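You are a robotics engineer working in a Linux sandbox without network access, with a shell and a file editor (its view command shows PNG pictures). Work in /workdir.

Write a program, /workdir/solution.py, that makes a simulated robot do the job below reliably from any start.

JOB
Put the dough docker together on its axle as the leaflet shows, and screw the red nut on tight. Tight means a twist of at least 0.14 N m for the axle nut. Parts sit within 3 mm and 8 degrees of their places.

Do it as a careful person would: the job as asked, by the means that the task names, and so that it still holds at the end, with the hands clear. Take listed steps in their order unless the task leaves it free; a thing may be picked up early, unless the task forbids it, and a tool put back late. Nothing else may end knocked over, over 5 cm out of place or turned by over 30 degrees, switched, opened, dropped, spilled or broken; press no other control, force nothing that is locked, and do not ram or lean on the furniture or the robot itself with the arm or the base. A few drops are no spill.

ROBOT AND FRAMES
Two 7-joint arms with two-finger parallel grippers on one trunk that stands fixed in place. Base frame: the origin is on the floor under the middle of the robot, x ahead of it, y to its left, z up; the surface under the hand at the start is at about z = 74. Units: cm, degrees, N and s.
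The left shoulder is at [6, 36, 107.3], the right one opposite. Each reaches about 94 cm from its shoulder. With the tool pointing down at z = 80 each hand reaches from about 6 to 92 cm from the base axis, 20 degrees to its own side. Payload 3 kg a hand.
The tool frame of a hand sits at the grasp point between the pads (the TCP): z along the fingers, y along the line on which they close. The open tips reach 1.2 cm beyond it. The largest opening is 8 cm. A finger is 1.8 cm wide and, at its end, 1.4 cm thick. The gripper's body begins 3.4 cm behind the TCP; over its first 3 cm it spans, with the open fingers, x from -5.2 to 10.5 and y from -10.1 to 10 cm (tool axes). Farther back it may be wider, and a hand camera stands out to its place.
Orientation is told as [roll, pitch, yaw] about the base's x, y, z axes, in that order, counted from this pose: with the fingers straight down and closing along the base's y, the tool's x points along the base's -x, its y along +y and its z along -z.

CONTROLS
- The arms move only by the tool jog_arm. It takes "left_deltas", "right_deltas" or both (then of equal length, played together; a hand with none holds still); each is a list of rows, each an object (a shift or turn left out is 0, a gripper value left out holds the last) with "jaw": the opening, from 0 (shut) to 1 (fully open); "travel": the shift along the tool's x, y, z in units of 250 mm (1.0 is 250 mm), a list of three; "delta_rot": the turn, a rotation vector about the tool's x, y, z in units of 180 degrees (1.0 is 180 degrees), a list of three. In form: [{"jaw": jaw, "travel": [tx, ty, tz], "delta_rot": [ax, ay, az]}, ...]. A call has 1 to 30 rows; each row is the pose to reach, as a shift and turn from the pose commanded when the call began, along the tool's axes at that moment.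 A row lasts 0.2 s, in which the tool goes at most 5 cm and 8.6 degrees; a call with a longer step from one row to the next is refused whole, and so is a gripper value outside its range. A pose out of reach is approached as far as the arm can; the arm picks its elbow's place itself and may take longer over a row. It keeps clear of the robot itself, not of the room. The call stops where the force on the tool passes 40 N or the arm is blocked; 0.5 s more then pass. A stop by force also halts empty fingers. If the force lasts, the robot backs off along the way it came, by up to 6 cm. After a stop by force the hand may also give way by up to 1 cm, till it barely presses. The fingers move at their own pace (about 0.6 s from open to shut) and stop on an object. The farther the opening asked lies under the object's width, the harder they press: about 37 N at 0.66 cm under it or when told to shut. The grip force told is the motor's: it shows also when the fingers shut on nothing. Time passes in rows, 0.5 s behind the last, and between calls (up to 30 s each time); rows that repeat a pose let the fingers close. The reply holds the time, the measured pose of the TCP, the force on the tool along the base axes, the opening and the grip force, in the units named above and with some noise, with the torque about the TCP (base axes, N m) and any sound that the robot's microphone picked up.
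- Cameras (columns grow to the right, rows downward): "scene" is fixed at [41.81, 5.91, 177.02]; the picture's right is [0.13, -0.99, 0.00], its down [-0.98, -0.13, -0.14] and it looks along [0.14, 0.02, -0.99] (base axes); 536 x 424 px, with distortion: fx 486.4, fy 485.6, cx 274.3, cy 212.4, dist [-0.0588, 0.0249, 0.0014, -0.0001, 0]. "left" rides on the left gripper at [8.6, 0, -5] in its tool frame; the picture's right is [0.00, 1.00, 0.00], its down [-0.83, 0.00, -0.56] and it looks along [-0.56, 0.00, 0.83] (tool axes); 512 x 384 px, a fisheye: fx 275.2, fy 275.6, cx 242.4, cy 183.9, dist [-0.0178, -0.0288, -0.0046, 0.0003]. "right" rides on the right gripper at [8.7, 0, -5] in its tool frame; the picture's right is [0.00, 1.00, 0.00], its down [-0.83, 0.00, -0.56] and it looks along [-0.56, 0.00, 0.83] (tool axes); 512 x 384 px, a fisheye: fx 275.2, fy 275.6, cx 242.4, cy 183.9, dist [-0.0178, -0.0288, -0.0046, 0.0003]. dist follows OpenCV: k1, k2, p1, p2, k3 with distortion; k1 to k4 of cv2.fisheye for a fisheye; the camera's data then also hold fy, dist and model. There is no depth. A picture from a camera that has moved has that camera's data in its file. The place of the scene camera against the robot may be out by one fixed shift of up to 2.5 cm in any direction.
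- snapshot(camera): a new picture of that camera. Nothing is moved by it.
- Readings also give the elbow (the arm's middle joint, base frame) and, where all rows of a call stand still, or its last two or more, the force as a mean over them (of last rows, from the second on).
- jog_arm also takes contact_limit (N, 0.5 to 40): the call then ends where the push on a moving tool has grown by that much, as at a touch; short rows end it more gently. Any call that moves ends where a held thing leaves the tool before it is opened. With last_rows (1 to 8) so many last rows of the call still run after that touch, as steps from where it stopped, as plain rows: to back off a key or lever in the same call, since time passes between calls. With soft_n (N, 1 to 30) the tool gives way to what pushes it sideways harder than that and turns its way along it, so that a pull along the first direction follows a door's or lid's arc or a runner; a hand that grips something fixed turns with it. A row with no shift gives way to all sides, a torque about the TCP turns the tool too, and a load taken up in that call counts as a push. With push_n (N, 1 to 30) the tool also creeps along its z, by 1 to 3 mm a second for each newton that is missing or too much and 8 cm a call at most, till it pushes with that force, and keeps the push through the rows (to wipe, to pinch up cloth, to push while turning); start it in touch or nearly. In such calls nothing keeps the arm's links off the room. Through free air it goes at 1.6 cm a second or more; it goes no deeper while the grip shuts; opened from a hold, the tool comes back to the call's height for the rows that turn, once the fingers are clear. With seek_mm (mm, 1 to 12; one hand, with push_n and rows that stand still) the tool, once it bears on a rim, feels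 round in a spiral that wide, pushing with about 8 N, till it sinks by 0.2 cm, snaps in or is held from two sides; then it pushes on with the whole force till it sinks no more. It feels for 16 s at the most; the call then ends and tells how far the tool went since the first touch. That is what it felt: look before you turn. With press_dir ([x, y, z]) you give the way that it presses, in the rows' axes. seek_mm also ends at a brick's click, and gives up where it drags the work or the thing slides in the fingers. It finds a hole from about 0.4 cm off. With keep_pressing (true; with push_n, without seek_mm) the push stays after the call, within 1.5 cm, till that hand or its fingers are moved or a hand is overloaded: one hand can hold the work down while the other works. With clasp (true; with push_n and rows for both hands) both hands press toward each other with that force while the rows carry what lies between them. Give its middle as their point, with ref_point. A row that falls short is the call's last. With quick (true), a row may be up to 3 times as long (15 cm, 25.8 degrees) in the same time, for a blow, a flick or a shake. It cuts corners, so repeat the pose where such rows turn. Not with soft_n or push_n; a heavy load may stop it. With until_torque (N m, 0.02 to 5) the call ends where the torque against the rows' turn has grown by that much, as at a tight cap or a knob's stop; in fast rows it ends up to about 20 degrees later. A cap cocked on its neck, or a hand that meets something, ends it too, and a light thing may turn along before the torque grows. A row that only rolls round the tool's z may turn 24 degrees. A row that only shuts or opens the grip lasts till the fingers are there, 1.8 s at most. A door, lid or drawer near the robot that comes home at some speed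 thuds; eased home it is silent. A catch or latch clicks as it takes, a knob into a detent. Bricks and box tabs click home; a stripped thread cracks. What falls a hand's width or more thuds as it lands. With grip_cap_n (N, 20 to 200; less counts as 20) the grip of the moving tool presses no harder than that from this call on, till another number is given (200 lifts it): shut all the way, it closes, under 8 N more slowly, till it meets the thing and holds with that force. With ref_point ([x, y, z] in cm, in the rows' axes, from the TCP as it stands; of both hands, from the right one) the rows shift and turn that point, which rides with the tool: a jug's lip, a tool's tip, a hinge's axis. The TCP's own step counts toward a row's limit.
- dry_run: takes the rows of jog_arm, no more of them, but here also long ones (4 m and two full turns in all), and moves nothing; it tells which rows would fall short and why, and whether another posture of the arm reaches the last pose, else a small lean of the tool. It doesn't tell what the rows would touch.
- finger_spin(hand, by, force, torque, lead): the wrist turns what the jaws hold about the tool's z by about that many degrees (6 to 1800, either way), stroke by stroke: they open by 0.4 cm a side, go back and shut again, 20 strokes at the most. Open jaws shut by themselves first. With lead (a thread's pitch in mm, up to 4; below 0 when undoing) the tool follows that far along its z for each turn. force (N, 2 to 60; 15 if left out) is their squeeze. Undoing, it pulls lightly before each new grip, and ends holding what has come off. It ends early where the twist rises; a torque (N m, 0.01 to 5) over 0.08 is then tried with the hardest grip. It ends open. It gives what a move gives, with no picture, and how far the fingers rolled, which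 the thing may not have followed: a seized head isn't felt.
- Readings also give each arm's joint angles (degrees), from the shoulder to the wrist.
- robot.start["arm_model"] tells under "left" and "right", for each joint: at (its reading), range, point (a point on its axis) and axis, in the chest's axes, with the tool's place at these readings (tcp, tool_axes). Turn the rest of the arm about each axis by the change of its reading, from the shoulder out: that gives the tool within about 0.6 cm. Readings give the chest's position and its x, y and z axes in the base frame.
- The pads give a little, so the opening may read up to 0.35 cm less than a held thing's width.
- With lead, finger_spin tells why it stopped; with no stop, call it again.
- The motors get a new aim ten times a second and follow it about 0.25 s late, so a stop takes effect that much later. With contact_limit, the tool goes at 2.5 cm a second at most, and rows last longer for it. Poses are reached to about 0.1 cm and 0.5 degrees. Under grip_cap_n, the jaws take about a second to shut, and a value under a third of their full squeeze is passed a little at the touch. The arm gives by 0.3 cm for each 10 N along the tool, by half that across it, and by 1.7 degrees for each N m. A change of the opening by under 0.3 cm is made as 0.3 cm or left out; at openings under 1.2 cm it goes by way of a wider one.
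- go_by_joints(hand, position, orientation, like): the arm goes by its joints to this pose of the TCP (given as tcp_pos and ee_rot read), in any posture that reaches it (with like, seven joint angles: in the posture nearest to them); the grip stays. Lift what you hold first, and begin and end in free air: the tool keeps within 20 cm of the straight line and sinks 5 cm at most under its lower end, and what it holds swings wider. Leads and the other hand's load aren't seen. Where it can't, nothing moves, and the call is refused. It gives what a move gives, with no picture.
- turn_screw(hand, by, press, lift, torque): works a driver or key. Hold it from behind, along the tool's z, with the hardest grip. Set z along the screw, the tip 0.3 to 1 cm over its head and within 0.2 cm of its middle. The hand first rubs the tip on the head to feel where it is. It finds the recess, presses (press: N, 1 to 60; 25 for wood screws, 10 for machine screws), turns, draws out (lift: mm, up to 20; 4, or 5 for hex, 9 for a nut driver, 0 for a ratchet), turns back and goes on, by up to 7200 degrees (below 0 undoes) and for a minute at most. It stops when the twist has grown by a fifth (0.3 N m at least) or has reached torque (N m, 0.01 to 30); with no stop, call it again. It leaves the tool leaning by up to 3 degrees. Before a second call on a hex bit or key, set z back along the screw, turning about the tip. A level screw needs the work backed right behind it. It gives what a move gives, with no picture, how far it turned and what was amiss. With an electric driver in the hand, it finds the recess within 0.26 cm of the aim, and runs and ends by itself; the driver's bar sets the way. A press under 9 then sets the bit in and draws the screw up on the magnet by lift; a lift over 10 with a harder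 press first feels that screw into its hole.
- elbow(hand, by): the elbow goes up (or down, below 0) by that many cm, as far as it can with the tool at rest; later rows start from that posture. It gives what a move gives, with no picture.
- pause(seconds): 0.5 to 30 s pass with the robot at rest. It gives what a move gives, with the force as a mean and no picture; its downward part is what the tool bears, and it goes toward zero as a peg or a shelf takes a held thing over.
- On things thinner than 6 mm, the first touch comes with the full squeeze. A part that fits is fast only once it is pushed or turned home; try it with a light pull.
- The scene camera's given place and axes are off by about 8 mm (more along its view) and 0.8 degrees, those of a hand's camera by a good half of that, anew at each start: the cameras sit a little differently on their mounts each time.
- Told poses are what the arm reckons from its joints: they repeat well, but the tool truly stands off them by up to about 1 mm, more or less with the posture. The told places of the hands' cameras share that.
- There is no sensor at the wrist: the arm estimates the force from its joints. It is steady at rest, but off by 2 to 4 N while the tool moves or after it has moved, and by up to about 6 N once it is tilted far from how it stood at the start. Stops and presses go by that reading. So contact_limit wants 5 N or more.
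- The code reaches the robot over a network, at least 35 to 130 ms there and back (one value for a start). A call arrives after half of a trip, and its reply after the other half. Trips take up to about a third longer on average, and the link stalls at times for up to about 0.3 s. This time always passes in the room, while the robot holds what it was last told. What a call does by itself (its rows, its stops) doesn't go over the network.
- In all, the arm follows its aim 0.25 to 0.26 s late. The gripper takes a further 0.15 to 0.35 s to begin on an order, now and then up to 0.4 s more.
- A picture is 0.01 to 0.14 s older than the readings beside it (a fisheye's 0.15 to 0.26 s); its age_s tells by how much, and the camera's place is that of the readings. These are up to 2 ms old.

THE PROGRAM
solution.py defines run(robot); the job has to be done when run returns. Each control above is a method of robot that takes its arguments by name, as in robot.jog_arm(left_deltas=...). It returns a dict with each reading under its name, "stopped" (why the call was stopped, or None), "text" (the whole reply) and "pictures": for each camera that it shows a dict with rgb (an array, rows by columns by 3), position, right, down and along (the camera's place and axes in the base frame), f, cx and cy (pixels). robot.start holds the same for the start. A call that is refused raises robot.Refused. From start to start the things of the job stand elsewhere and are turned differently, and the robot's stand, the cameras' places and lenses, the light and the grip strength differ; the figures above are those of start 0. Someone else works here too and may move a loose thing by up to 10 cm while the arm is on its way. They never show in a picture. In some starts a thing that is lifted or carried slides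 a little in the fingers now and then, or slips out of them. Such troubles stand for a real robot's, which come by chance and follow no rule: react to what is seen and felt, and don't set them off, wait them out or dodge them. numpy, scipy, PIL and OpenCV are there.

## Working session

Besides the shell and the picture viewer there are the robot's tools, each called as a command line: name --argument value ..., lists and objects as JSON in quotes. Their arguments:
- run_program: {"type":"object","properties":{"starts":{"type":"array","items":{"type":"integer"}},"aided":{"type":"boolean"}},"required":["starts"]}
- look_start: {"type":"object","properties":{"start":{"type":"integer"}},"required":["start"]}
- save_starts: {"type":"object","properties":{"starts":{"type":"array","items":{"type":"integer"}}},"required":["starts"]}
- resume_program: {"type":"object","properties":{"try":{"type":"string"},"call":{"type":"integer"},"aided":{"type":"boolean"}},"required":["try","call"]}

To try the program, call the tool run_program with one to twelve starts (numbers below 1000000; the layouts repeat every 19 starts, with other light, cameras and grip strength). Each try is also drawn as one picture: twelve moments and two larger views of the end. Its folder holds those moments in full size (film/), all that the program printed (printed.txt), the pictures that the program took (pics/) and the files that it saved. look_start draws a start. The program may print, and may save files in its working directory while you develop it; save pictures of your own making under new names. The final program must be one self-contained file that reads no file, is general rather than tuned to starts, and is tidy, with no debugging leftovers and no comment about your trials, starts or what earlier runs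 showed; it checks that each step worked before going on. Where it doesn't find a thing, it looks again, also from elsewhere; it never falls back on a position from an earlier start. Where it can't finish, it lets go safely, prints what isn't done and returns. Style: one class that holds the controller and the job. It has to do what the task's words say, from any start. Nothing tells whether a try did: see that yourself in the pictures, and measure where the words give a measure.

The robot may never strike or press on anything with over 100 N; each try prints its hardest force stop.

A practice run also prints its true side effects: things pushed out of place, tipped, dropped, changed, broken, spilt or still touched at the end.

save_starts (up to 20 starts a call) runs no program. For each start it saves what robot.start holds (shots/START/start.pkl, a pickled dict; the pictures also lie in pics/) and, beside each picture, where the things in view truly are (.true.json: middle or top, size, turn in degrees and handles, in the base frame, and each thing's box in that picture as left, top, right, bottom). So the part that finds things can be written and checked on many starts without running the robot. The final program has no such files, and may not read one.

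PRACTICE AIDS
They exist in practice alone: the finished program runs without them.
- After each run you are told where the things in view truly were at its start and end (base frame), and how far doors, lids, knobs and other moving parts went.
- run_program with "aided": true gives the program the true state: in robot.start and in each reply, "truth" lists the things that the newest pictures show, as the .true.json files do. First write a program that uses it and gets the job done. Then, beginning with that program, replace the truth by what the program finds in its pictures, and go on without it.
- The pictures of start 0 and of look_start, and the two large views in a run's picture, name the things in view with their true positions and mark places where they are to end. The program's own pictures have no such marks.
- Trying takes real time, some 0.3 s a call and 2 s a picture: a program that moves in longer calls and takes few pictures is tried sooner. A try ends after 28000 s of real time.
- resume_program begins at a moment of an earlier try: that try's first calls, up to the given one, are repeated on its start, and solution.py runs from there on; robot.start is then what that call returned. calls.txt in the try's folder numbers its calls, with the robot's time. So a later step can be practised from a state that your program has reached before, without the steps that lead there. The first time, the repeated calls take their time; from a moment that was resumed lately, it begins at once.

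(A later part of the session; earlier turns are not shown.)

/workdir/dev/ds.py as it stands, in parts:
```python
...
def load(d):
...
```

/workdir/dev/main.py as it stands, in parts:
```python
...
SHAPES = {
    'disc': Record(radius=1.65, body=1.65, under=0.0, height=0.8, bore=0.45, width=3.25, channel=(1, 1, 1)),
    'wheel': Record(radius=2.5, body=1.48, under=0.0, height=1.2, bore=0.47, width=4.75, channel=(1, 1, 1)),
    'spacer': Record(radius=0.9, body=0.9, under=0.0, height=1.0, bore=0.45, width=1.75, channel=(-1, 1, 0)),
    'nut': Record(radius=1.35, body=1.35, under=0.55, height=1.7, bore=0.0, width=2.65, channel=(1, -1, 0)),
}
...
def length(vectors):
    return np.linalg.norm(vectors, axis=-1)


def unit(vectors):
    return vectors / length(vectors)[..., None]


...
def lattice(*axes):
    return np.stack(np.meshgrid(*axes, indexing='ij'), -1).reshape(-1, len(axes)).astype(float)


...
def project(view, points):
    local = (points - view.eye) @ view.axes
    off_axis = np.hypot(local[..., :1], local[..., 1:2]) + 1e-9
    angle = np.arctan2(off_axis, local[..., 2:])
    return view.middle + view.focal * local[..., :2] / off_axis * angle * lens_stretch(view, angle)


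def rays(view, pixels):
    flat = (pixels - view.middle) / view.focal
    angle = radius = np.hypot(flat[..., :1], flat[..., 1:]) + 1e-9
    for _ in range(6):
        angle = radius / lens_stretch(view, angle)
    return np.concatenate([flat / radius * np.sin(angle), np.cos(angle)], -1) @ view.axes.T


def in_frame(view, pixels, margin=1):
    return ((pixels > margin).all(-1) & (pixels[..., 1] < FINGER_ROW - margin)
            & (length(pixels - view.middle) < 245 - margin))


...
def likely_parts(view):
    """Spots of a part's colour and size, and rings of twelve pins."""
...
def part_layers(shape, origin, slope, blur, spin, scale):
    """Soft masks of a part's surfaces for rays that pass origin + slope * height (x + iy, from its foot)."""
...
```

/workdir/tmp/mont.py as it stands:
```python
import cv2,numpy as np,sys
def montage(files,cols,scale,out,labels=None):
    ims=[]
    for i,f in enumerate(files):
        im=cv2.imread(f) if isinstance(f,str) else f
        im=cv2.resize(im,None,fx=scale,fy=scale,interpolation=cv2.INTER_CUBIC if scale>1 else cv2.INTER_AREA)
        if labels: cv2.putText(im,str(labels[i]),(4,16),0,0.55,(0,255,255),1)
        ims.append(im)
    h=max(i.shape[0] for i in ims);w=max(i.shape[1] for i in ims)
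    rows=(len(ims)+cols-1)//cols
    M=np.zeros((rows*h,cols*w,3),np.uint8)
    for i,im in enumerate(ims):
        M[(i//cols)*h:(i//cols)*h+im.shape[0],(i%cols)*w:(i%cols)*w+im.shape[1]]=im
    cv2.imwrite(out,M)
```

```bash
cd /workdir && sed -n 420,801p dev/main.py; cat dev/debug.py; cat mk.sh sum.sh
```

```text
    def take_pose_from_reading(self, hand):
        x, y, z = self.reading[f'{hand}_tcp_pos']
        roll, tilt, yaw = self.reading[f'{hand}_ee_rot']
        wound = SIDE[hand] * self.reading[f'{hand}_joint angles'][6]
        self.pose[hand] = np.array([x, y, z, yaw + 360 * round((wound - yaw) / 360), tilt])
        self.axes[hand] = tool_axes(yaw, tilt, roll)

    def jog(self, hand, rows, **options):
        self.reading = self.robot.jog_arm(**{f'{hand}_deltas': rows}, **options)
        return not self.reading['stopped']

    def move(self, hand, goal, step=4.5, **options):
        """Goes straight to a pose; False if the hand was stopped or fell short."""
        gap = goal - self.pose[hand]
        if length(gap) < .01:
            return True
        count = int(np.ceil(max(length(gap[:3]) / step, length(gap[3:]) / 7.5, 1)))
        path = np.linspace(self.pose[hand], goal, count + 1)[1:]
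        for poses in np.array_split(path, np.ceil(count / 30)):
            axes, start = self.axes[hand], self.pose[hand][:3]
            rows = [{'travel': ((pose[:3] - start) @ axes / 25).tolist(),
                     'delta_rot': (Rotation.from_matrix(axes.T @ tool_axes(*pose[3:])).as_rotvec() / np.pi).tolist()}
                    for pose in poses]
            went = self.jog(hand, rows, **options)
            self.take_pose_from_reading(hand)
            miss = self.pose[hand] - poses[-1]
            if not went or length(miss[:3]) > 1 or length(miss[3:]) > 3:
                return False
            if length(miss[:3]) < .2 and length(miss[3:]) < .8:
                self.pose[hand], self.axes[hand] = poses[-1], tool_axes(*poses[-1, 3:])
        return True

    def move_to_height(self, hand, z, **options):
        return self.move(hand, np.r_[self.pose[hand][:2], z, self.pose[hand][3:]], **options)

    def lower(self, hand, z, limit=8):
        """Goes down gently to z or to a touch; returns how far above z it ends."""
        self.move_to_height(hand, z, step=.8, contact_limit=limit)
        return self.pose[hand][2] - z

    def set_fingers(self, hand, opening):
        self.jog(hand, [{'jaw': min(opening / 8, 1)}])
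        if self.reading['stopped']:
            self.take_pose_from_reading(hand)

    def width(self, hand):
        return self.reading[f'{hand}_grip_width']

    def holds(self, hand, kind):
        return abs(self.width(hand) - SHAPES[kind].width) < .35

    def straighten(self, hand):
        """Brings the elbow back over the line from shoulder to hand, from which every turn makes it drift."""
        joints, pose = self.reading[f'{hand}_joint angles'], self.pose[hand]
        if abs(joints[2]) > 8 + abs(pose[4]) / 2:
            roll = arm_posture(self.shoulder[hand], pose[None])[2][0]
            like = np.array([roll - SIDE[hand] * pose[3], joints[1], 0, joints[3], 0, joints[5], roll])
            try:
                self.reading = self.robot.go_by_joints(hand=hand, position=pose[:3].tolist(), like=like.tolist(),
                                                       orientation=[0, float(pose[4]), float((pose[3] + 180) % 360 - 180)])
            except self.robot.Refused:
                self.reading = self.robot.elbow(hand=hand, by=10)
            self.take_pose_from_reading(hand)

    def travel(self, hand, goal):
        """Goes to a pose over all that is in the way, and turns the hand where the arm has reach to spare."""
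        start, shoulder = self.pose[hand], self.shoulder[hand][:2]
        corners = [start, goal]
        if length(goal[3:] - start[3:]) > 10 and max(abs(start[4]), abs(goal[4])) > 2:
            midway = (start + goal)[:2] / 2 - shoulder
            midway = shoulder + midway * min(1, 68 / length(midway))
            corners[1:1] = [np.r_[midway, pose[2:]] for pose in corners]
        path = np.concatenate([np.linspace(a, b, 25) for a, b in zip(corners, corners[1:])])
        worth = {}
        for z in max(start[2], goal[2]) + np.arange(0, 26, 2):
            path[:, 2] = z
            overreach = max(-arm_posture(self.shoulder[hand], path)[0].min(), 0)
            worth[z] = min(self.clearance(hand, path, 8).min(), 3) - overreach
            if worth[z] == 3 or z > 104:
                break
        z = max(worth, key=worth.get)
        for corner in corners:
            if not self.move(hand, np.r_[corner[:2], z, corner[3:]]):
                return False
            self.straighten(hand)
        return self.move(hand, goal)

    def park(self, hand):
        pose = mirrored(hand, PARK)
        return length(self.pose[hand] - pose) < 2 or self.travel(hand, pose) or self.travel(hand, pose)

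    def make_way_for(self, hand):
        if not self.park('right' if hand == 'left' else 'left'):
            raise RuntimeError('an arm is stuck')

    # ------------------------------------------------------------ looking

    def look(self, hand):
        self.reading = self.robot.pause(seconds=.5)
        return make_view(hand, self.robot.snapshot(camera=hand)['pictures'][hand], self.mount[hand])

    def look_from(self, hand, poses):
        return [self.look(hand) for pose in poses if self.travel(hand, pose)]

    def survey(self):
        """Calibrates the cameras and finds the stand, the leaflet, the axle and the parts."""
        views, seen = [], []
        for shift in ([0] * 5, [-8, -6, 3, 20, 0]):
            for hand in SIDE:
                self.set_fingers(hand, 8)
                new = self.look_from(hand, [mirrored(hand, np.add(pose, shift)) for pose in SURVEY])
                self.park(hand)
                views += new
                seen += [part for view in new for part in sightings(view)]
                self.recalibrate(hand, views, seen)
            stand = find_stand(views)
            if stand:
                break
        else:
            raise RuntimeError('the stand with the axle was not found')
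        axle, way = stand
        self.stack = solid(axle, AXLE_FOOT, SHAPES['wheel'].radius)
        leaflet = find_leaflet(views, axle)
        walls = [solid(axle + middle, 200, half=half) for middle, half in
                 [((WALL_BEHIND + 50, 0), (50, 100)), ((0, WALL_BESIDE + 50), (100, 50))]]
        self.fixed = [solid(axle, AXLE_TIP, 1)] + leaflet + walls

        for hand in SIDE:
            over_axle = np.array([np.r_[axle, AXLE_TIP + 4, SIDE[hand] * yaw, 0] for yaw in (0, -45, -90, -180)])
            if arm_posture(self.shoulder[hand], over_axle)[0].min() > 2:
                self.make_way_for(hand)
                new = self.look_from(hand, over_axle)
                views += new
                seen += [part for view in new for part in sightings(view)]
                self.recalibrate(hand, views, seen)
                if len(new) == len(over_axle):
                    axle = self.axle[hand] = find_axle(new, axle)
        if not self.axle:
            raise RuntimeError('no hand can get over the axle')

        self.stack.middle = axle
        blocks = [solid(axle + way * (start + end) / 2, TABLE + height, half=((end - start) / 2, half_width), way=way)
                  for start, end, half_width, height in STAND_BLOCKS]
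        self.fixed = [solid(axle, AXLE_TIP, AXLE_RADIUS), self.stack] + blocks + leaflet + walls
        floor = at_height(GRID, TABLE)
        self.clutter = find_clutter(views) & (distance_to(blocks, floor) > 8) & (distance_to(leaflet, floor) > 3)
        for view in views:
            self.update_parts(view, [part for part in seen if part.view is view])

    def recalibrate(self, hand, views, seen):
        self.mount[hand] = calibrate([part for part in seen if part.view.hand == hand], self.mount[hand])
        for view in views:
            remount(view, self.mount[view.hand])

    def hidden(self, eyes, points, margin):
        """Whether a fixed thing comes within margin of each line of sight."""
        sight_lines = np.linspace(points, eyes, 60)
        return distance_to(self.fixed, sight_lines).min(0) <= margin

    def update_parts(self, view, seen):
        """Enters what a picture shows in the map, and strikes out parts that are plainly gone."""
        seen = [part for part in seen if not self.hidden(view.eye, part.foot + [0, 0, .8], 0)]
        kept = []
        for old in self.parts:
            radius = SHAPES[old.kind].radius
            if any(length(new.foot - old.foot) < radius for new in seen):
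                continue
            in_plain_view = (in_frame(view, project(view, old.foot), 300 * (radius + 1) / length(old.foot - view.eye))
                             and not self.hidden(view.eye, old.foot, radius))
            old.trust -= in_plain_view
            if old.trust >= 0:
                kept.append(old)
        for new in seen:
            same = [old for old in self.parts if old.kind == new.kind and length(new.foot - old.foot) < 1]
            new.trust = 2 if same else 1
            self.clutter &= length(GRID - new.foot[:2]) > SHAPES[new.kind].radius + 2
        self.parts = kept + seen

    def look_for_parts(self, hand):
        view = self.look(hand)
        self.update_parts(view, sightings(view))
        return view

    def search(self, kind, attempt):
        """Looks over the table again, from other places each time, till a part of this kind shows."""
        axle = self.stack.middle
        for hand in sorted(SIDE, key=lambda hand: self.pose[hand][2]):
            self.make_way_for(hand)
            shift = np.array([(0, 0, 0, 0, 0), (-8, -8, -4, 30, 0), (-4, 6, -2, -60, 0)][attempt % 3])
            poses = [np.r_[axle - [4, 0], 100, SIDE[hand] * yaw, 15] for yaw in (0, -150) if hand in self.axle]
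            for pose in poses + [mirrored(hand, pose + shift) for pose in SURVEY]:
                if self.travel(hand, pose):
                    view = self.look_for_parts(hand)
                    if any(part.kind == kind and part.view is view for part in self.parts):
                        return

    # ------------------------------------------------------------ planning

    def obstacles(self, but=None):
        return self.fixed + [solid(part.foot, part.foot[2] + SHAPES[part.kind].height, SHAPES[part.kind].radius)
                             for part in self.parts if part is not but]

    def room_at(self, points, but=None):
        """Distance from points to the nearest thing; things that are not known are taken to be 7 cm high."""
        beside = cv2.distanceTransform(np.uint8(~self.clutter), cv2.DIST_L2, 5) * CELL
        cells = np.clip((points[..., :2] - CORNER) / CELL, 0, np.array(beside.shape) - 1).astype(int)
        to_clutter = np.hypot(beside[cells[..., 0], cells[..., 1]], np.maximum(points[..., 2] - TABLE - 7, 0))
        return np.minimum(to_clutter, distance_to(self.obstacles(but), points))

    def clearance(self, hand, poses, opening, but=None):
        outline = hand_outline(opening)
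        points = poses[:, None, :3] + outline @ tool_axes(poses[:, 3], poses[:, 4]).transpose(0, 2, 1)
        housings = arm_posture(self.shoulder[hand], poses)[3]
        over_table = points[:, outline[:, 2] <= -PALM_DEPTH, 2].min(1) - TABLE
        return np.min([self.room_at(points, but).min(1), over_table, distance_to(self.fixed, housings).min(1) - 5.2], 0)

    def pose_costs(self, hand, poses, opening, but=None):
        """How awkward each pose at the table is; infinite where the arm can't take it."""
        spare, bend, roll, _ = arm_posture(self.shoulder[hand], poses)
        from_other_hand = length(poses[:, :2] - mirrored(hand, PARK)[:2] * [1, -1])
        usable = (spare > .25) & (bend > 5) & (-195 < roll) & (roll < 100) & (from_other_hand > 26)
        room = np.zeros(len(poses))
        if usable.any():
            room[usable] = self.clearance(hand, poses[usable], opening, but)
        way_there = poses - self.pose[hand]
        costs = (4 * np.maximum(1.6 - room, 0) ** 2 + 2 * np.maximum(1.3 - spare, 0) + np.maximum(25 - bend, 0) / 20
                 + abs(poses[:, 4]) / 20 + abs(roll + 10) / 400
                 + np.minimum(length(way_there[:, :2]) / 20 + length(way_there[:, 3:]) / 40, .5))
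        return np.where(room > .25, costs, np.inf)

    def grasps(self, part, hand, upright):
        """The best way for a hand to grip a part: upright and centred, or else in any way."""
        wheel = part.kind == 'wheel'
        between_pins = wheel * (np.degrees(part.spin) % 30 + 15)
        if upright:
            yaw, tilt, short = lattice(between_pins + np.arange(-270, 241, 30 if wheel else 10), [0], [0]).T
        else:
            yaw, tilt, short = lattice(between_pins + np.arange(-270, 241, 10), range(-35, 41, 5), [-.45, 0, .45]).T
        to_middle = (.6 * SHAPES[part.kind].height - grip_height(part.kind, tilt)) * np.tan(np.radians(tilt))
        xy = part.foot[:2] + (short - to_middle)[:, None] * heading(yaw)
        poses = np.column_stack([xy, part.foot[2] + grip_height(part.kind, tilt), yaw, tilt])
        costs = (self.pose_costs(hand, poses, open_width(part.kind), part) + 3 * abs(short) + (2 - part.trust) / 4
                 + wheel * abs(np.sin(np.radians(yaw - between_pins) * 6)) / 2)
        eyes = poses[:, :3] + tool_axes(yaw, tilt) @ CAMERA_IN_TOOL + [0, 0, 8]
        costs += 5 * self.hidden(eyes, np.broadcast_to(part.foot, eyes.shape), .8 * SHAPES[part.kind].radius)
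        direct = upright and hand in self.axle
        return Record(part=part, hand=hand, pose=poses[costs.argmin()], direct=direct, cost=costs.min() + 3 * (not direct))

    def plan(self, kind):
        options = []
        for upright in (True, False):
            options += [self.grasps(part, hand, upright) for part in self.parts if part.kind == kind for hand in SIDE]
            best = min(options, key=lambda grasp: grasp.cost, default=None)
            if best and best.cost < (4 if upright else np.inf):
                return best
        return None

    # ------------------------------------------------------------ handling

    def pick(self, kind):
        """Grips a part of this kind and lifts it off the table; returns the grasp, or None if that failed."""
        view = None
        for _ in range(4):
            grasp = self.plan(kind)
            if not grasp:
                return None
            hand, pose = grasp.hand, grasp.pose
            off = pose - self.pose[hand]
            if grasp.part.view is view and view.hand == hand and length(off[:2]) < 1.5 and length(off[3:]) < 10:
                break
            self.make_way_for(hand)
            self.set_fingers(hand, open_width(kind))
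            if not self.travel(hand, pose + [0, 0, 8, 0, 0]):
                return None
            view = self.look_for_parts(hand)
            self.parts = [part for part in self.parts if part is not grasp.part]
        else:
            return None
        if self.move(hand, pose + [0, 0, 6, 0, 0]) and self.lower(hand, pose[2]) < .3:
            self.set_fingers(hand, 0)
            if self.holds(hand, kind):
                self.parts = [part for part in self.parts if part is not grasp.part]
                self.move_to_height(hand, pose[2] + 8)
                return grasp
            self.set_fingers(hand, open_width(kind))
        self.move_to_height(hand, pose[2] + 8)
        return None

    def set_down(self, grasp):
        """Puts the held part on a clear spot from which a hand can take it upright."""
        hand, kind = grasp.hand, grasp.part.kind
        spots = self.stack.middle + lattice(np.arange(-24, 9, 2), np.arange(-26, 27, 2))
        room = np.minimum(self.room_at(at_height(spots, TABLE)), 8)
        stretch = np.min([abs(length(spots - self.shoulder[other][:2]) - 62) for other in self.axle], 0)
        worth = room - np.maximum(stretch - 8, 0) - length(spots - self.pose[hand][:2]) / 25
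        poses = np.array([np.r_[spot, grasp.pose[2], yaw, grasp.pose[4]]
                          for spot in spots[np.argsort(-worth)[:40]] for yaw in range(-210, 211, 30)])
        costs = self.pose_costs(hand, poses, open_width(kind)) - np.repeat(np.sort(worth)[::-1][:40], 15)
        pose = poses[costs.argmin()] if np.isfinite(costs.min()) else grasp.pose
        if self.travel(hand, pose + [0, 0, 8, 0, 0]):
            self.lower(hand, pose[2])
        self.set_fingers(hand, open_width(kind))
        self.move_to_height(hand, pose[2] + 10)
        self.look_for_parts(hand)

    def seat_height(self):
        return AXLE_FOOT + sum(SHAPES[kind].height for kind in ORDER[:self.done])

    def over_axle(self, hand):
        return np.r_[self.axle[hand], AXLE_TIP + 4, 0, 0]

    def thread_on(self, hand, kind):
        """Lowers the held part onto the shaft and lets it go; False if it is still held."""
        held_at = grip_height(kind, 0)
        goal = max(self.seat_height() + held_at + .1, AXLE_TIP - PALM_DEPTH + .6)
        if self.lower(hand, goal, 15) > .4 and self.holds(hand, kind):
            self.jog(hand, [{}] * 6, push_n=8, seek_mm=5)
            self.take_pose_from_reading(hand)
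            if self.pose[hand][2] < goal or self.lower(hand, goal, 15) < .4:
                self.move_to_height(hand, goal)
        if self.pose[hand][2] > goal + .4 and self.holds(hand, kind):
            self.move_to_height(hand, AXLE_TIP + 4)
            return False
        self.set_fingers(hand, open_width(kind))
        self.move_to_height(hand, AXLE_TIP + 4)
        return True

    def screw_on(self, hand):
        """Starts the held nut on the thread and turns it till it is tight; False if it is still held."""
        seated = self.seat_height() + .2 + grip_height('nut', 0)
        self.lower(hand, seated, 6)
        for _ in range(6):
            self.reading = self.robot.finger_spin(hand=hand, by=720, force=15, torque=TIGHT_TORQUE, lead=THREAD_PITCH_MM)
            self.take_pose_from_reading(hand)
            if 'rose to the torque' in self.reading['text']:
                break
        self.set_fingers(hand, open_width('nut'))
        self.move_to_height(hand, AXLE_TIP + 5)
        return True

    def on_top(self, hand, kind):
        """Whether a picture shows a part of this kind lying on the stack."""
        self.travel(hand, self.over_axle(hand))
        view, shape = self.look(hand), SHAPES[kind]
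        toward = np.degrees(np.arctan2(*(view.eye[:2] - self.axle[hand])[::-1]))
        face = np.linspace(shape.bore + .15, shape.body - .15, 6)[:, None, None] * heading(toward + np.arange(-40, 41, 10))
        cues = colour_cues(tint_at(view, project(view, at_height(self.axle[hand] + face, self.seat_height() + shape.height))))
        cues['wheel'] = 1 - np.max(list(cues.values()), 0)
        return cues[kind].mean() > .6

    def add_part(self, kind):
        for attempt in range(14):
            if not self.plan(kind):
                self.search(kind, attempt)
            grasp = self.pick(kind)
            if not grasp:
                continue
            hand = grasp.hand
            if grasp.direct and self.travel(hand, self.over_axle(hand)) and self.holds(hand, kind):
                let_go = self.screw_on(hand) if kind == 'nut' else self.thread_on(hand, kind)
                if let_go and self.on_top(hand, kind):
                    return
            if self.holds(hand, kind):
                self.set_down(grasp)
        raise RuntimeError(f'the {kind} could not be put on the axle')

    def run(self):
        try:
            self.survey()
            for kind in ORDER:
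                self.add_part(kind)
                self.stack.top = self.seat_height() + SHAPES[kind].height
                self.done += 1
        except (RuntimeError, self.robot.Refused) as trouble:
            print(f'Stopped: {trouble}. Not done: {", ".join(ORDER[self.done:])}.')
        for hand in SIDE:
            self.park(hand)


def run(robot):
    DockerAssembly(robot).run()


# ======== practice hook ========
import functools, time as _time, pickle as _pickle, traceback as _tb
np.set_printoptions(precision=2, suppress=True, linewidth=200)
_LOG = []
_STATE = Record(calls=0, depth=0, t=0.0, pics=[], readings=[])


def note(*a):
    _LOG.append(f'{_STATE.calls:4d} {_STATE.t:7.1f} ' + '  ' * _STATE.depth + ' '.join(_fmt(x) for x in a))


def _fmt(x):
    if isinstance(x, Record):
        if hasattr(x, 'pose') and hasattr(x, 'part'):
            return f'<{x.part.kind} {x.part.foot} {x.hand} {x.pose} direct={x.direct} cost={x.cost:.1f}>'
        if hasattr(x, 'rgb'):
            return '<view>'
        if hasattr(x, 'foot'):
            return f'<{x.kind} {x.foot}>'
        return '<rec>'
    if isinstance(x, (float, np.floating)):
        return f'{x:.2f}'
    if isinstance(x, (list, tuple)):
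        return '[' + ' '.join(_fmt(y) for y in x) + ']'
    return str(x)


class _Spy:
    def __init__(self, robot):
        self._r = robot
        self.start, self.Refused = robot.start, robot.Refused

    def __getattr__(self, name):
        def call(**kw):
            _STATE.calls += 1
            r = getattr(self._r, name)(**kw)
            _STATE.t = r.get('time', _STATE.t)
            hand = kw.get('hand') or kw.get('camera') or ('left' if 'left_deltas' in kw else 'right')
            if name == 'snapshot':
                _STATE.pics.append((_STATE.calls, hand, r['pictures'][hand], r.get('truth'), r.get(f'{hand}_tcp_pos'), r.get(f'{hand}_ee_rot')))
            _STATE.readings.append((_STATE.calls, name, hand, {k: v for k, v in kw.items() if 'deltas' not in k}, {k: v for k, v in r.items() if k != 'pictures'}))
            extra = [k for k in r if k not in self.start and k not in ('stopped', 'text', 'pictures', 'truth', 'taken', 'stops so far') and 'mean force' not in k and 'joints allow' not in k and 'hardest' not in k]
            if r.get('stopped') or name in ('finger_spin', 'elbow', 'go_by_joints') or extra:
                note('!', name, hand, (r.get('stopped') or '').replace('stopped in ', '').split('; the commanded')[0], 'pos', r.get(f'{hand}_tcp_pos'), 'w', r.get(f'{hand}_grip_width'), {k: r[k] for k in extra})
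            return r
        return call


def _wrap(name):
    f = getattr(DockerAssembly, name, None)
    if f is None:
        return

    @functools.wraps(f)
    def g(self, *a, **k):
        quiet = name in _QUIET
        if not quiet:
            note('>', name, *a)
            _STATE.depth += 1
        try:
            r = f(self, *a, **k)
        finally:
            _STATE.depth -= not quiet
        if quiet:
            note('=', name, *a, '->', r, *([self.width(a[0])] if name == 'holds' else []))
        elif r is not None:
            note('<', name, r)
        if name == 'survey':
            note('axle', self.axle, 'mount', self.mount)
            note('parts', self.parts)
        return r
    setattr(DockerAssembly, name, g)


def _peek(name):
    f = getattr(DockerAssembly, name)

    def g(self, hand, *a):
        self.look(hand)
        truth, tcp = _STATE.readings[-1][4].get('truth'), self.pose[hand][:3]
        if truth:
            t = min([t for t in truth if t['name'] in ('pin wheel', 'end disc', 'wheel spacer', 'axle nut')], key=lambda t: length(np.array(t['centre']) - tcp))
            note('HELD', t['name'], 'centre-tcp', np.array(t['centre']) - tcp, 'tilt', t.get('tilt'), 'w', self.width(hand))
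        return f(self, hand, *a)
    setattr(DockerAssembly, name, g)


_peek('thread_on')
_peek('screw_on')
_QUIET = ['plan', 'lower', 'holds', 'on_top', 'slide', 'shift_in_hand', 'stack_top', 'feel_top']
for _n in _QUIET + ['survey', 'search', 'pick', 'set_down', 'thread_on', 'screw_on', 'add_part', 'nudge', 'drag', 'recover', 'stand_up', 'tighten']:
    _wrap(_n)


def run(robot):
    t0 = _time.process_time()
    try:
        DockerAssembly(_Spy(robot)).run()
    except Exception:
        print(_tb.format_exc()[-600:])
        note(_tb.format_exc())
    note('cpu', _time.process_time() - t0)
    open('log.txt', 'w').write('\n'.join(_LOG) + '\n')
    _pickle.dump(_STATE.pics, open('pics.pkl', 'wb'))
    _pickle.dump(_STATE.readings, open('readings.pkl', 'wb'))
#!/bin/sh
cd /workdir; cat dev/main.py dev/debug.py > solution.py; python -c "import solution" && echo built
#!/bin/sh
# anomalies of a run
for d in /workdir/runs/$1_start*; do echo "== ${d##*/}"; grep -v "= plan\|> pick\|> add_part\|= lower.*-> -\?0.0.$\|= holds.*-> True\|= on_top.*True\|< thread_on True\|> thread_on\|< pick.*direct=True cost=[01]\|> survey\|parts \[\|> set_down\|! go_by_joints [a-z]*  pos\|finger_spin [a-z]*  pos\|screw_on\|mount\|tilt 0.0 w\|tilt 1.0 w\|tilt None" $d/log.txt | sed 's/the force on the tool changed by as much as was asked/touch/; s/row [0-9]* ([a-z]* hand): //; s/  */ /g' | cut -c1-${2:-170}; done
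```

```bash
cd /workdir && cat dev/ds.py dev/t15.py dev/t11.py dev/show.py; ls runs | tail -30; ls dev; du -sh runs; df -h . | tail -1
```

```text
"""dataset of aided runs: views with mounts and truth"""
import pickle,glob,os,sys
from main import *
import main
KIND={'pin wheel':'wheel','end disc':'disc','wheel spacer':'spacer','axle nut':'nut'}
def load(d):
    P=pickle.load(open(d+'/pics.pkl','rb'))
    if not os.path.exists(d+'/mount.pkl'):
        M={}
        for h in SIDE:
            V=[make_view(h,p[2],np.zeros(6)) for p in P[:16] if p[1]==h]
            M[h]=calibrate([s for v in V for s in sightings(v)],np.zeros(6))
        pickle.dump(M,open(d+'/mount.pkl','wb'))
    M=pickle.load(open(d+'/mount.pkl','rb')); out=[]; seen=set()
    for n,h,pic,T,_,_ in P:
        key=(h,*np.round(pic['position']),*np.round(pic['along'],1),len(T))
        if key in seen: continue
        seen.add(key); v=make_view(h,pic,M[h]); v.n=n; v.run=d[-12:]
        v.truth=[Record(kind=KIND[t['name']],centre=np.array(t['centre']),tilt=t['tilt'],yaw=t['yaw']) for t in T if t['name'] in KIND]; out.append(v)
    return out
from ds import *
from multiprocessing import Pool
import scipy.optimize as so
last={}
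def spy(*a,**k):
    r=so.least_squares(*a,**k); last['r']=r; return r
main.least_squares=spy
def job(d):
    cv2.setNumThreads(1); rows=[]
    for v in load(d):
        if v.eye[2]>93: continue
        L=likely_parts(v)
        for t in v.truth:
            if t.centre[2]>75 or t.tilt%180>3: continue
            px=project(v,t.centre)
            if length(px-[242,170])>70: continue
            g=[g for g in L if g.kind==t.kind and length(g.foot[:2]-t.centre[:2])<1]
            last.clear(); f=fit_part(v,g[0] if g else Record(kind=t.kind,foot=np.r_[t.centre[:2],TABLE],spin=np.radians(t.yaw)))
            if 'r' not in last: continue
            r=last['r']; foot=(g[0].foot[:2] if g else t.centre[:2])+r.x[:2]
            u=unit(t.centre[:2]-v.eye[:2]); e=foot-t.centre[:2]
            rows.append((v.run,v.n,t.kind,bool(g),r.fun.std(),r.x[3],e@u,e@[-u[1],u[0]],np.degrees(np.arctan2(length(t.centre[:2]-v.eye[:2]),v.eye[2]-75)),bool(f)))
    return rows
if __name__=='__main__':
    R=sum(Pool(2).map(job,sorted(glob.glob('../runs/019_*'))),[])
    for k in SHAPES:
        a=np.array([r[3:] for r in R if r[2]==k],float); print(k,len(a),'proposed %.2f accepted %.2f'%(a[:,0].mean(),a[:,-1].mean()),'misfit',np.percentile(a[:,1],[5,50,95]).round(2),'scale',np.percentile(a[:,2],[5,50,95]).round(2),'along',a[:,3].mean().round(2),a[:,3].std().round(2),'across',a[:,4].mean().round(2),a[:,4].std().round(2))
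    s=set()
    for r in R:
        if not(r[3] and r[-1]) and (r[0],r[2]) not in s: s.add((r[0],r[2])); print(r[:4],np.round(r[4:-1],2))
from main import *
from data import *
import time
from multiprocessing import Pool
np.set_printoptions(precision=1,suppress=True,linewidth=200)
class Fake:
    start=pickle.load(open('../shots/0/start.pkl','rb'))
def world(s):
    pics,parts,A,l,T=load(s); j=DockerAssembly(Fake())
    views=[make_view(h,p,np.zeros(6)) for h,t,p in pics if t!='start']; t=time.time()
    seen=[p for v in views for p in sightings(v)]; t1=time.time()-t; t=time.time()
    for h in SIDE: j.recalibrate(h,views,seen)
    t2=time.time()-t
    axle,way=find_stand(views[:8]); leaflet=find_leaflet(views[:8],axle); axle=find_axle(views[8:],axle)
    j.stack=solid(axle,AXLE_FOOT+6,2.5)
    blocks = [solid(axle + way * (start + end) / 2, TABLE + height, half=((end - start) / 2, half_width), way=way) for start, end, half_width, height in STAND_BLOCKS]
    j.fixed = [solid(axle, AXLE_TIP, AXLE_RADIUS), j.stack] + blocks + leaflet
    floor = at_height(GRID, TABLE)
    j.clutter = find_clutter(views) & (distance_to(blocks, floor) > 8) & (distance_to(leaflet, floor) > 3)
    for v in views: j.update_parts(v,[p for p in seen if p.view is v])
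    for h in SIDE:
        if arm_posture(j.shoulder[h],np.array([[*axle,93.4,0,0]]))[0].min()>2: j.axle[h]=axle
    return j,(axle-A,way,t1,t2)
def job(s):
    cv2.setNumThreads(1)
    j,info=world(s); out=f'{s} {len(j.parts)} {info[0]*10} {info[1]} t {info[2]:.1f} {info[3]:.1f} {list(j.axle)}'; im=np.uint8(np.dstack([j.clutter*255,(distance_to(j.obstacles(),at_height(GRID,TABLE))==0)*255,0*j.clutter])[::-1,::-1])
    j.stack.top=AXLE_FOOT
    for k in ORDER:
        t=time.time(); g=j.plan(k)
        if not g: out+=f'\n    {k} NO PLAN {[p.foot for p in j.parts if p.kind==k]}'; continue
        c=j.clearance(g.hand,g.pose[None],open_width(k),g.part)[0]; sp,bend,roll,_=arm_posture(j.shoulder[g.hand],g.pose[None])
        if not g.direct or g.cost>2.2: out+=f'\n    {k} {g.part.foot[:2]} {g.hand} {g.pose} direct {g.direct} cost {g.cost:.1f} room {c:.1f} spare {sp} bend {bend} t {time.time()-t:.1f}'
        j.parts=[p for p in j.parts if p is not g.part]; j.stack.top+=SHAPES[k].height
    return out,im
if __name__=='__main__':
    R=Pool(2).map(job,STARTS); print('\n'.join(r[0] for r in R)); montage([r[1].copy() for r in R[:12]],4,.6,'../tmp/a.png',STARTS)
import pickle,sys,cv2,numpy as np
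sys.path.insert(0,'/workdir/tmp')
from mont import montage
def pics(run): return pickle.load(open(f'/workdir/runs/{run}/pics.pkl','rb'))
if __name__=='__main__':
    ims=[];labs=[]
    for a in sys.argv[1:]:
        run,n=a.split(':'); P=pics(run); p=min(P,key=lambda p:abs(p[0]-int(n)))
        ims.append(np.ascontiguousarray(p[2]['rgb'][...,::-1])); labs.append(f'{run[-3:]}:{p[0]}')
    montage(ims,min(3,len(ims)),1.0,'/workdir/tmp/a.png',labs)
013_start97
013_start98
013_start99
014_start105
014_start106
014_start107
014_start108
014_start109
014_start110
014_start111
014_start112
014_start113
015_start101
015_start95
015_start97
016_start100
017_start95
018_start100
019_start100
019_start102
019_start103
019_start104
019_start105
019_start106
019_start107
019_start110
019_start112
019_start96
019_start98
019_start99
base.py
base2.py
ctl.py
data.py
debug.py
ds.py
elb.py
main.py
miss.py
show.py
t1.py
t10.py
t11.py
t12.py
t13.py
t14.py
t15.py
t16.py
t2.py
t3.py
t4.py
t5.py
t6.py
t7.py
t8.py
t9.py
vis.py
vis0.py
vis2.py
vis3.py
1.5G	runs
/dev/vda        252G  3.1G   79G   4% /
```

```bash
cd /workdir/dev && export OMP_NUM_THREADS=1 OPENBLAS_NUM_THREADS=1 && cat t16.py; cat ../tmp/mont.py; time python t15.py
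```

```text
from ds import *
import sys; sys.path.insert(0,'../tmp')
from mont import montage
ims=[]
for run,n,kind in [(99,339,'disc'),(102,100,'disc'),(105,102,'disc'),(110,369,'disc'),(100,283,'wheel'),(102,322,'wheel')]:
    v=[v for v in load(f'../runs/019_start{run}') if v.n==n][0]
    t=min([t for t in v.truth if t.kind==kind],key=lambda t:length(project(v,t.centre)-[242,170]))
    c=project(v,t.centre).round().astype(int); r=45 if kind=='disc' else 60
    im=np.float32(v.rgb[c[1]-r:c[1]+r,c[0]-r:c[0]+r]); im=np.uint8(255*(im/im.max())**.6)[...,::-1]
    s=480/(2*r); im=cv2.resize(im,(480,480),interpolation=cv2.INTER_CUBIC); sh=SHAPES[kind]
    for rad,z in[(sh.body,sh.height),(sh.body,0),(sh.bore,sh.height)]:
        for p in project(v,at_height(t.centre[:2]+rad*heading(np.arange(0,360,15)),TABLE+z)): cv2.circle(im,tuple(((p-c+r+.5)*s).astype(int).tolist()),1,(0,255,255) if z else (255,0,255),-1)
    ims.append(im)
montage(ims,3,1,'../tmp/a.png')
import cv2,numpy as np,sys
def montage(files,cols,scale,out,labels=None):
    ims=[]
    for i,f in enumerate(files):
        im=cv2.imread(f) if isinstance(f,str) else f
        im=cv2.resize(im,None,fx=scale,fy=scale,interpolation=cv2.INTER_CUBIC if scale>1 else cv2.INTER_AREA)
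        if labels: cv2.putText(im,str(labels[i]),(4,16),0,0.55,(0,255,255),1)
        ims.append(im)
    h=max(i.shape[0] for i in ims);w=max(i.shape[1] for i in ims)
    rows=(len(ims)+cols-1)//cols
    M=np.zeros((rows*h,cols*w,3),np.uint8)
    for i,im in enumerate(ims):
        M[(i//cols)*h:(i//cols)*h+im.shape[0],(i%cols)*w:(i%cols)*w+im.shape[1]]=im
    cv2.imwrite(out,M)
disc 31 proposed 1.00 accepted 0.74 misfit [0.21 0.3  0.45] scale [-0.    0.06  0.09] along -0.09 0.14 across 0.03 0.07
wheel 72 proposed 1.00 accepted 0.92 misfit [0.24 0.28 0.39] scale [-0.01  0.    0.04] along 0.05 0.07 across 0.01 0.06
spacer 56 proposed 1.00 accepted 1.00 misfit [0.11 0.14 0.2 ] scale [0.03 0.04 0.05] along 0.0 0.06 across 0.03 0.05
nut 11 proposed 1.00 accepted 1.00 misfit [0.09 0.11 0.12] scale [-0.01 -0.    0.01] along -0.04 0.05 across 0.02 0.04
('019_start100', 283, 'wheel', True) [ 0.4   0.03  0.11 -0.02 19.63]
('019_start102', 100, 'disc', True) [ 0.47  0.09 -0.21 -0.05 34.16]
('019_start102', 322, 'wheel', True) [ 4.500e-01  4.000e-02  9.000e-02 -3.000e-02  5.383e+01]
('019_start105', 102, 'disc', True) [ 0.47  0.08 -0.19  0.16 33.68]
('019_start105', 362, 'wheel', True) [3.900e-01 4.000e-02 1.100e-01 3.000e-02 4.539e+01]
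('019_start106', 284, 'wheel', True) [ 6.800e-01 -1.000e-02  2.000e-01 -0.000e+00  3.351e+01]
('019_start110', 307, 'wheel', True) [3.900e-01 1.000e-02 6.000e-02 0.000e+00 4.213e+01]
('019_start110', 369, 'disc', True) [ 0.39  0.09 -0.27  0.12 32.04]
('/019_start96', 100, 'disc', True) [ 0.43  0.08 -0.13 -0.06 31.99]
('/019_start99', 339, 'disc', True) [ 0.43  0.08 -0.15  0.09 33.03]
real	0m29.897s
user	0m54.039s
sys	0m2.639s
```

```bash
cd /workdir/dev && export OMP_NUM_THREADS=1 OPENBLAS_NUM_THREADS=1 && cat > t17.py <<'E'
from ds import *
import sys; sys.path.insert(0,'../tmp')
from mont import montage
ims=[]
for run,n,kind in [(99,339,'disc'),(102,100,'disc'),(105,102,'disc'),(110,369,'disc'),(96,100,'disc'),(100,283,'wheel'),(102,322,'wheel'),(105,362,'wheel')]:
    v=[v for v in load(f'../runs/019_start{run}') if v.n==n][0]
    t=min([t for t in v.truth if t.kind==kind],key=lambda t:length(project(v,t.centre)-[242,170]))
    c=project(v,t.centre).round().astype(int); r=45 if kind=='disc' else 60
    im=np.float32(v.rgb[c[1]-r:c[1]+r,c[0]-r:c[0]+r]); 
    if kind=='disc': print(run, v.white, '\n', im[::4,r].mean(-1).round().astype(int), '\n', im[r,::4].mean(-1).round().astype(int))
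    im=np.uint8(im)[...,::-1]
    im=cv2.resize(im,(300,300),interpolation=cv2.INTER_CUBIC)
    ims.append(im)
montage(ims,4,1,'../tmp/a.png')
E
python t17.py
```

```text
99 [154.5 145.  130. ] 
 [127 126 117 106  87  21  44  50  50  51  50  38  36   8  41  59  58  58
 126 151 150 154 153] 
 [137 127 119 115 104  58  56  56  56  55  26  38  35  44  54  54  49  51
  51  78  91 108 112]
102 [120. 123. 120.] 
 [108 106 100  88  88  17  46  53  53  50  53  35  30   8  48  56  57  58
 135 137 145 148 148] 
 [129 126 118 107  40  58  57  56  56  38   1  35  31  44  50  48  49  47
  41  79  96 107 112]
105 [121. 123. 118.] 
 [120 115 105  88  79  18  37  54  54  54  55  22  14   5  43  54  54  52
 134 134 135 138 142] 
 [122 121 118 112 104  60  57  58  57  57  14  22  23  21  50  50  49  47
  48  61  73  83  91]
110 [110. 113. 107.] 
 [112 100  91  82  53  31  40  41  42  40  38  44   7  28  43  40  41  39
  97 101 102 106 105] 
 [124 120 115 107 104  38  44  42  41  42  21  46  44  31  39  38  42  37
  35  59  68  83  86]
96 [105. 101.  88.] 
 [ 88  83  77  71  62  19  27  33  33  40  37  13  12   4  35  41  37  40
  99 104 106 110 108] 
 [89 84 82 77 64 38 33 40 37 31 16 11 17 32 37 33 39 35 46 67 71 79 86]
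```

View /workdir/tmp/a.png

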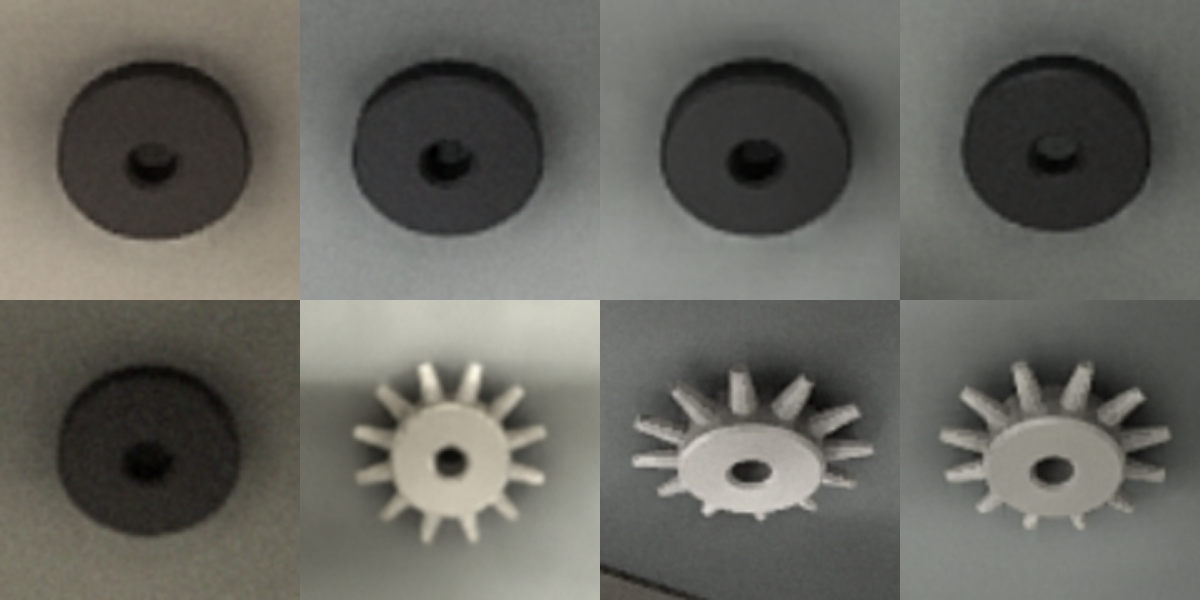

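```bash
cd /workdir/dev && export OMP_NUM_THREADS=1 OPENBLAS_NUM_THREADS=1 && cat > t18.py <<'E'
"""cache candidates for all views in 019 + labels"""
from ds import *
from multiprocessing import Pool
def job(d):
    cv2.setNumThreads(1); out=[]
    for v in load(d):
        L=likely_parts(v)
        for g in L:
            near=[t for t in v.truth if length(t.centre[:2]-g.foot[:2])<1 and t.kind==g.kind and t.centre[2]<75 and min(t.tilt,180-t.tilt)<3]
            g.true=near[0] if near else None
        out.append((v,L))
    return out
if __name__=='__main__':
    R=sum(Pool(2).map(job,sorted(glob.glob('../runs/019_*'))),[])
    print(len(R),sum(len(L) for v,L in R),sum(g.true is not None for v,L in R for g in L))
    pickle.dump(R,open('../tmp/cands.pkl','wb'))
E
time python t18.py; ls -la ../tmp/cands.pkl
```

```text
492 2719 1843
-rw-r--r-- 1 agent agent 291314644 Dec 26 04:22 ../tmp/cands.pkl
real	1m10.417s
user	2m11.476s
sys	0m6.442s
```

```bash
cd /workdir/dev && export OMP_NUM_THREADS=1 OPENBLAS_NUM_THREADS=1 && cat > t19.py <<'E'
from ds import *
from multiprocessing import Pool
import time
R=pickle.load(open('../tmp/cands.pkl','rb'))
C=[(v,g) for v,L in R for g in L]
rng=np.random.default_rng(0)
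def close(v,g): return v.eye[2]<93 and length(project(v,g.foot)-[242,170])<100
C=[(v,g) for v,g in C if close(v,g) or rng.random()<.45]
def fit(view, guess, o):
    shape = SHAPES[guess.kind]
    middle = guess.foot + [0, 0, shape.height / 2]
    pixel_size = length(middle - view.eye) / view.focal[0]
    span = int(1.3 * (shape.radius + .9) / pixel_size)
    stride=1 + span // 48
    steps = np.arange(-span, span + 1, stride)
    pixels = lattice(steps, steps) + project(view, middle).round()
    ray = rays(view, pixels)
    slope = (ray[:, 0] + 1j * ray[:, 1]) / ray[:, 2]
    origin = complex(*(view.eye - guess.foot)[:2]) + slope * (guess.foot[2] - view.eye[2])
    passes = np.minimum(abs(origin + slope * shape.under), abs(origin + slope * shape.height))
    near = passes < shape.radius + o.margin + 2 * pixel_size
    used = near & in_frame(view, pixels)
    if used.sum() < max(.9 * near.sum(), 30):
        return None
    px=view.rgb[tuple(pixels[used, ::-1].astype(int).T)]
    seen = (np.log(px+o.log) if o.log else px/ view.white) @ np.array(shape.channel,float)
    index=np.where(used,np.cumsum(used)-1,-1).reshape(len(steps),-1); k=max(1,round(o.k/stride))
    pairs=np.c_[np.r_[index[k:].ravel(),index[:,k:].ravel()],np.r_[index[:-k].ravel(),index[:,:-k].ravel()]]
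    a,b=pairs[(pairs>=0).all(1)].T
    def ed(z): return z[a]-z[b] if not o.w else np.r_[z[a]-z[b],o.w*(z-z.mean(0))]
    if o.k: seen=ed(seen)
    def errors(x):
        layers = part_layers(shape, origin[used] - complex(*x[:2]), slope[used], o.blur * pixel_size, guess.spin + x[2], 1 + x[3])
        if o.k: layers=ed(layers)
        shades = np.linalg.solve(layers.T @ layers + 1e-3 * np.eye(layers.shape[1]), layers.T @ seen)
        return np.r_[(layers @ shades - seen) / (seen.std() + 1e-6), x[2:]]
    best = least_squares(errors, np.zeros(4), method='lm', xtol=1e-2, ftol=1e-3, max_nfev=60)
    return best.fun.std(), best.x[3], guess.foot[:2]+best.x[:2]
def job(a):
    i,o=a; v,g=C[i]; r=fit(v,g,o)
    if r is None: return None
    e=(np.nan,)*2
    if g.true:
        u=unit(g.true.centre[:2]-v.eye[:2]); d=r[2]-g.true.centre[:2]; e=(d@u,d@[-u[1],u[0]])
    return (i,list(SHAPES).index(g.kind),close(v,g),g.true is not None,r[0],r[1],*e)
def trial(**k):
    o=Record(**{**dict(margin=.2,log=0,k=0,w=0,blur=1.4),**k}); t=time.time()
    with Pool(2) as p: A=np.array([r for r in p.map(job,[(i,o) for i in range(len(C))],20) if r],float)
    print(k,'t %.0f'%(time.time()-t))
    for n,kind in enumerate(SHAPES):
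        s=f'  {kind:6s}'
        for c in (1,0):
            a=A[(A[:,1]==n)&(A[:,2]==c)&(A[:,3]==1)]
            s+=f' | n{len(a)} mis {np.percentile(a[:,4],[50,95,99]).round(2)} sc {np.percentile(a[:,5],[2,50,98]).round(2)} al {np.median(a[:,6]):.2f}±{a[:,6].std():.2f} ac {a[:,7].std():.2f}'
        a=A[(A[:,1]==n)&(A[:,3]==0)&(A[:,5]>-.1)&(A[:,5]<.15)]
        print(s,'| F',np.sort(a[:,4])[:40:6].round(2))
    return A
if __name__=='__main__':
    for k in eval(sys.argv[1]): A=trial(**k)
    pickle.dump(A,open('../tmp/A.pkl','wb'))
E
python t19.py "[{},dict(k=2,margin=.4),dict(k=2,margin=.4,log=20),dict(k=3,margin=.4,log=40,w=.2)]"
```

```text
{} t 8
  disc   | n31 mis [0.3  0.45 0.47] sc [-0.01  0.06  0.09] al -0.09±0.14 ac 0.07 | n105 mis [0.22 0.44 0.74] sc [-0.15  0.01  0.12] al -0.01±0.16 ac 0.13 | F [0.22 0.33 0.36 0.37 0.41 0.43 0.45]
  wheel  | n73 mis [0.28 0.39 0.5 ] sc [-0.01  0.    0.04] al 0.05±0.07 ac 0.06 | n243 mis [0.28 0.39 0.52] sc [-0.03  0.    0.06] al 0.03±0.08 ac 0.08 | F [0.6]
  spacer | n59 mis [0.14 0.2  0.23] sc [0.03 0.04 0.05] al 0.01±0.06 ac 0.05 | n242 mis [0.13 0.42 0.53] sc [-0.07  0.03  0.09] al -0.01±0.12 ac 0.12 | F [0.46]
  nut    | n11 mis [0.11 0.12 0.12] sc [-0.01 -0.    0.01] al -0.06±0.05 ac 0.04 | n79 mis [0.07 0.12 0.13] sc [-0.02 -0.    0.02] al -0.04±0.07 ac 0.07 | F [0.09 0.11 0.42]
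{'k': 2, 'margin': 0.4} t 14
  disc   | n31 mis [0.6  0.68 0.7 ] sc [0.01 0.07 0.08] al -0.12±0.11 ac 0.06 | n103 mis [0.46 0.65 0.83] sc [-0.02  0.02  0.15] al -0.06±0.16 ac 0.08 | F [0.51 0.55 0.65 0.7  0.74 0.76 0.78]
  wheel  | n73 mis [0.51 0.66 0.72] sc [-0.03  0.01  0.05] al 0.04±0.07 ac 0.06 | n237 mis [0.43 0.61 0.66] sc [-0.01  0.01  0.07] al 0.04±0.09 ac 0.08 | F [0.79]
  spacer | n59 mis [0.29 0.36 0.4 ] sc [0.03 0.04 0.06] al -0.00±0.06 ac 0.05 | n237 mis [0.24 0.51 0.74] sc [-0.09  0.03  0.06] al -0.01±0.12 ac 0.08 | F [0.92]
  nut    | n11 mis [0.26 0.59 0.83] sc [-0.01 -0.    0.06] al -0.05±0.21 ac 0.04 | n77 mis [0.18 0.28 0.85] sc [-0.02 -0.01  0.04] al -0.03±0.19 ac 0.07 | F [0.19 0.54 0.8 ]/workdir/dev/t19.py:35: RuntimeWarning: invalid value encountered in matmul
  shades = np.linalg.solve(layers.T @ layers + 1e-3 * np.eye(layers.shape[1]), layers.T @ seen)
numpy/_core/_methods.py:170: RuntimeWarning: invalid value encountered in reduce
  arrmean = umr_sum(arr, axis, dtype, keepdims=True, where=where)
/workdir/dev/t19.py:30: RuntimeWarning: invalid value encountered in subtract
  def ed(z): return z[a]-z[b] if not o.w else np.r_[z[a]-z[b],o.w*(z-z.mean(0))]
/workdir/dev/t19.py:30: RuntimeWarning: invalid value encountered in subtract
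  def ed(z): return z[a]-z[b] if not o.w else np.r_[z[a]-z[b],o.w*(z-z.mean(0))]
/workdir/dev/t19.py:35: RuntimeWarning: invalid value encountered in matmul
  shades = np.linalg.solve(layers.T @ layers + 1e-3 * np.eye(layers.shape[1]), layers.T @ seen)
numpy/_core/_methods.py:170: RuntimeWarning: invalid value encountered in reduce
  arrmean = umr_sum(arr, axis, dtype, keepdims=True, where=where)
/workdir/dev/t19.py:26: RuntimeWarning: invalid value encountered in matmul
  seen = (np.log(px+o.log) if o.log else px/ view.white) @ np.array(shape.channel,float)
numpy/_core/_methods.py:190: RuntimeWarning: invalid value encountered in subtract
  x = asanyarray(arr - arrmean)
multiprocessing.pool.RemoteTraceback: 
"""
Traceback (most recent call last):
  File "/workdir/dev/t19.py", line 40, in job
    i,o=a; v,g=C[i]; r=fit(v,g,o)
                       ~~~^^^^^^^
  File "/workdir/dev/t19.py", line 37, in fit
    best = least_squares(errors, np.zeros(4), method='lm', xtol=1e-2, ftol=1e-3, max_nfev=60)
ValueError: Residuals are not finite in the initial point.
"""

The above exception was the direct cause of the following exception:

Traceback (most recent call last):
  File "/workdir/dev/t19.py", line 59, in <module>
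    for k in eval(sys.argv[1]): A=trial(**k)
                                  ~~~~~^^^^^
  File "/workdir/dev/t19.py", line 48, in trial
    with Pool(2) as p: A=np.array([r for r in p.map(job,[(i,o) for i in range(len(C))],20) if r],float)
                                              ~~~~~^^^^^^^^^^^^^^^^^^^^^^^^^^^^^^^^^^^^^^^
ValueError: Residuals are not finite in the initial point.
```

```bash
cd /workdir/dev && export OMP_NUM_THREADS=1 OPENBLAS_NUM_THREADS=1 && sed -i 's/px=view.rgb\[tuple(pixels\[used, ::-1\].astype(int).T)\]/px=np.float32(view.rgb[tuple(pixels[used, ::-1].astype(int).T)])/' t19.py && cat > t20.py <<'E'
from t19 import *
import sys; sys.path.insert(0,'../tmp')
from mont import montage
ims=[]
for run,n in [(99,339),(102,100),(105,102)]:
    view,guess=[(v,g) for v,g in C if v.n==n and v.run.endswith(str(run)) and g.kind=='disc' and close(v,g) and g.true][0]
    shape=SHAPES['disc']; middle=guess.true.centre; ps=length(middle-view.eye)/view.focal[0]
    steps=np.arange(-45,45); pixels=lattice(steps,steps)+project(view,middle).round(); ray=rays(view,pixels)
    slope=(ray[:,0]+1j*ray[:,1])/ray[:,2]; origin=complex(*(view.eye-middle)[:2])+slope*(74-view.eye[2])
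    seen=view.rgb[tuple(pixels[:,::-1].astype(int).T)].mean(-1)
    L=part_layers(shape,origin,slope,1.4*ps,0,1); m=L@np.linalg.lstsq(L,seen,rcond=None)[0]
    print(ps,guess.true.centre,guess.foot)
    for z in (seen*1.5,m*1.5,128+3*(seen-m),L[:,0]*200+L[:,1]*100): ims.append(cv2.cvtColor(np.uint8(np.clip(z,0,255)).reshape(90,90).T,cv2.COLOR_GRAY2BGR))
montage(ims,4,3,'../tmp/a.png')
E
python t20.py
```

```text
0.058796795674726975 [58.2 22.1 74.4] [58.  22.4 74. ]
0.05959439780488717 [51.6 16.7 74.4] [51.4 17.  74. ]
0.05932655362662305 [58.6 -0.9 74.4] [58.4 -0.6 74. ]
```

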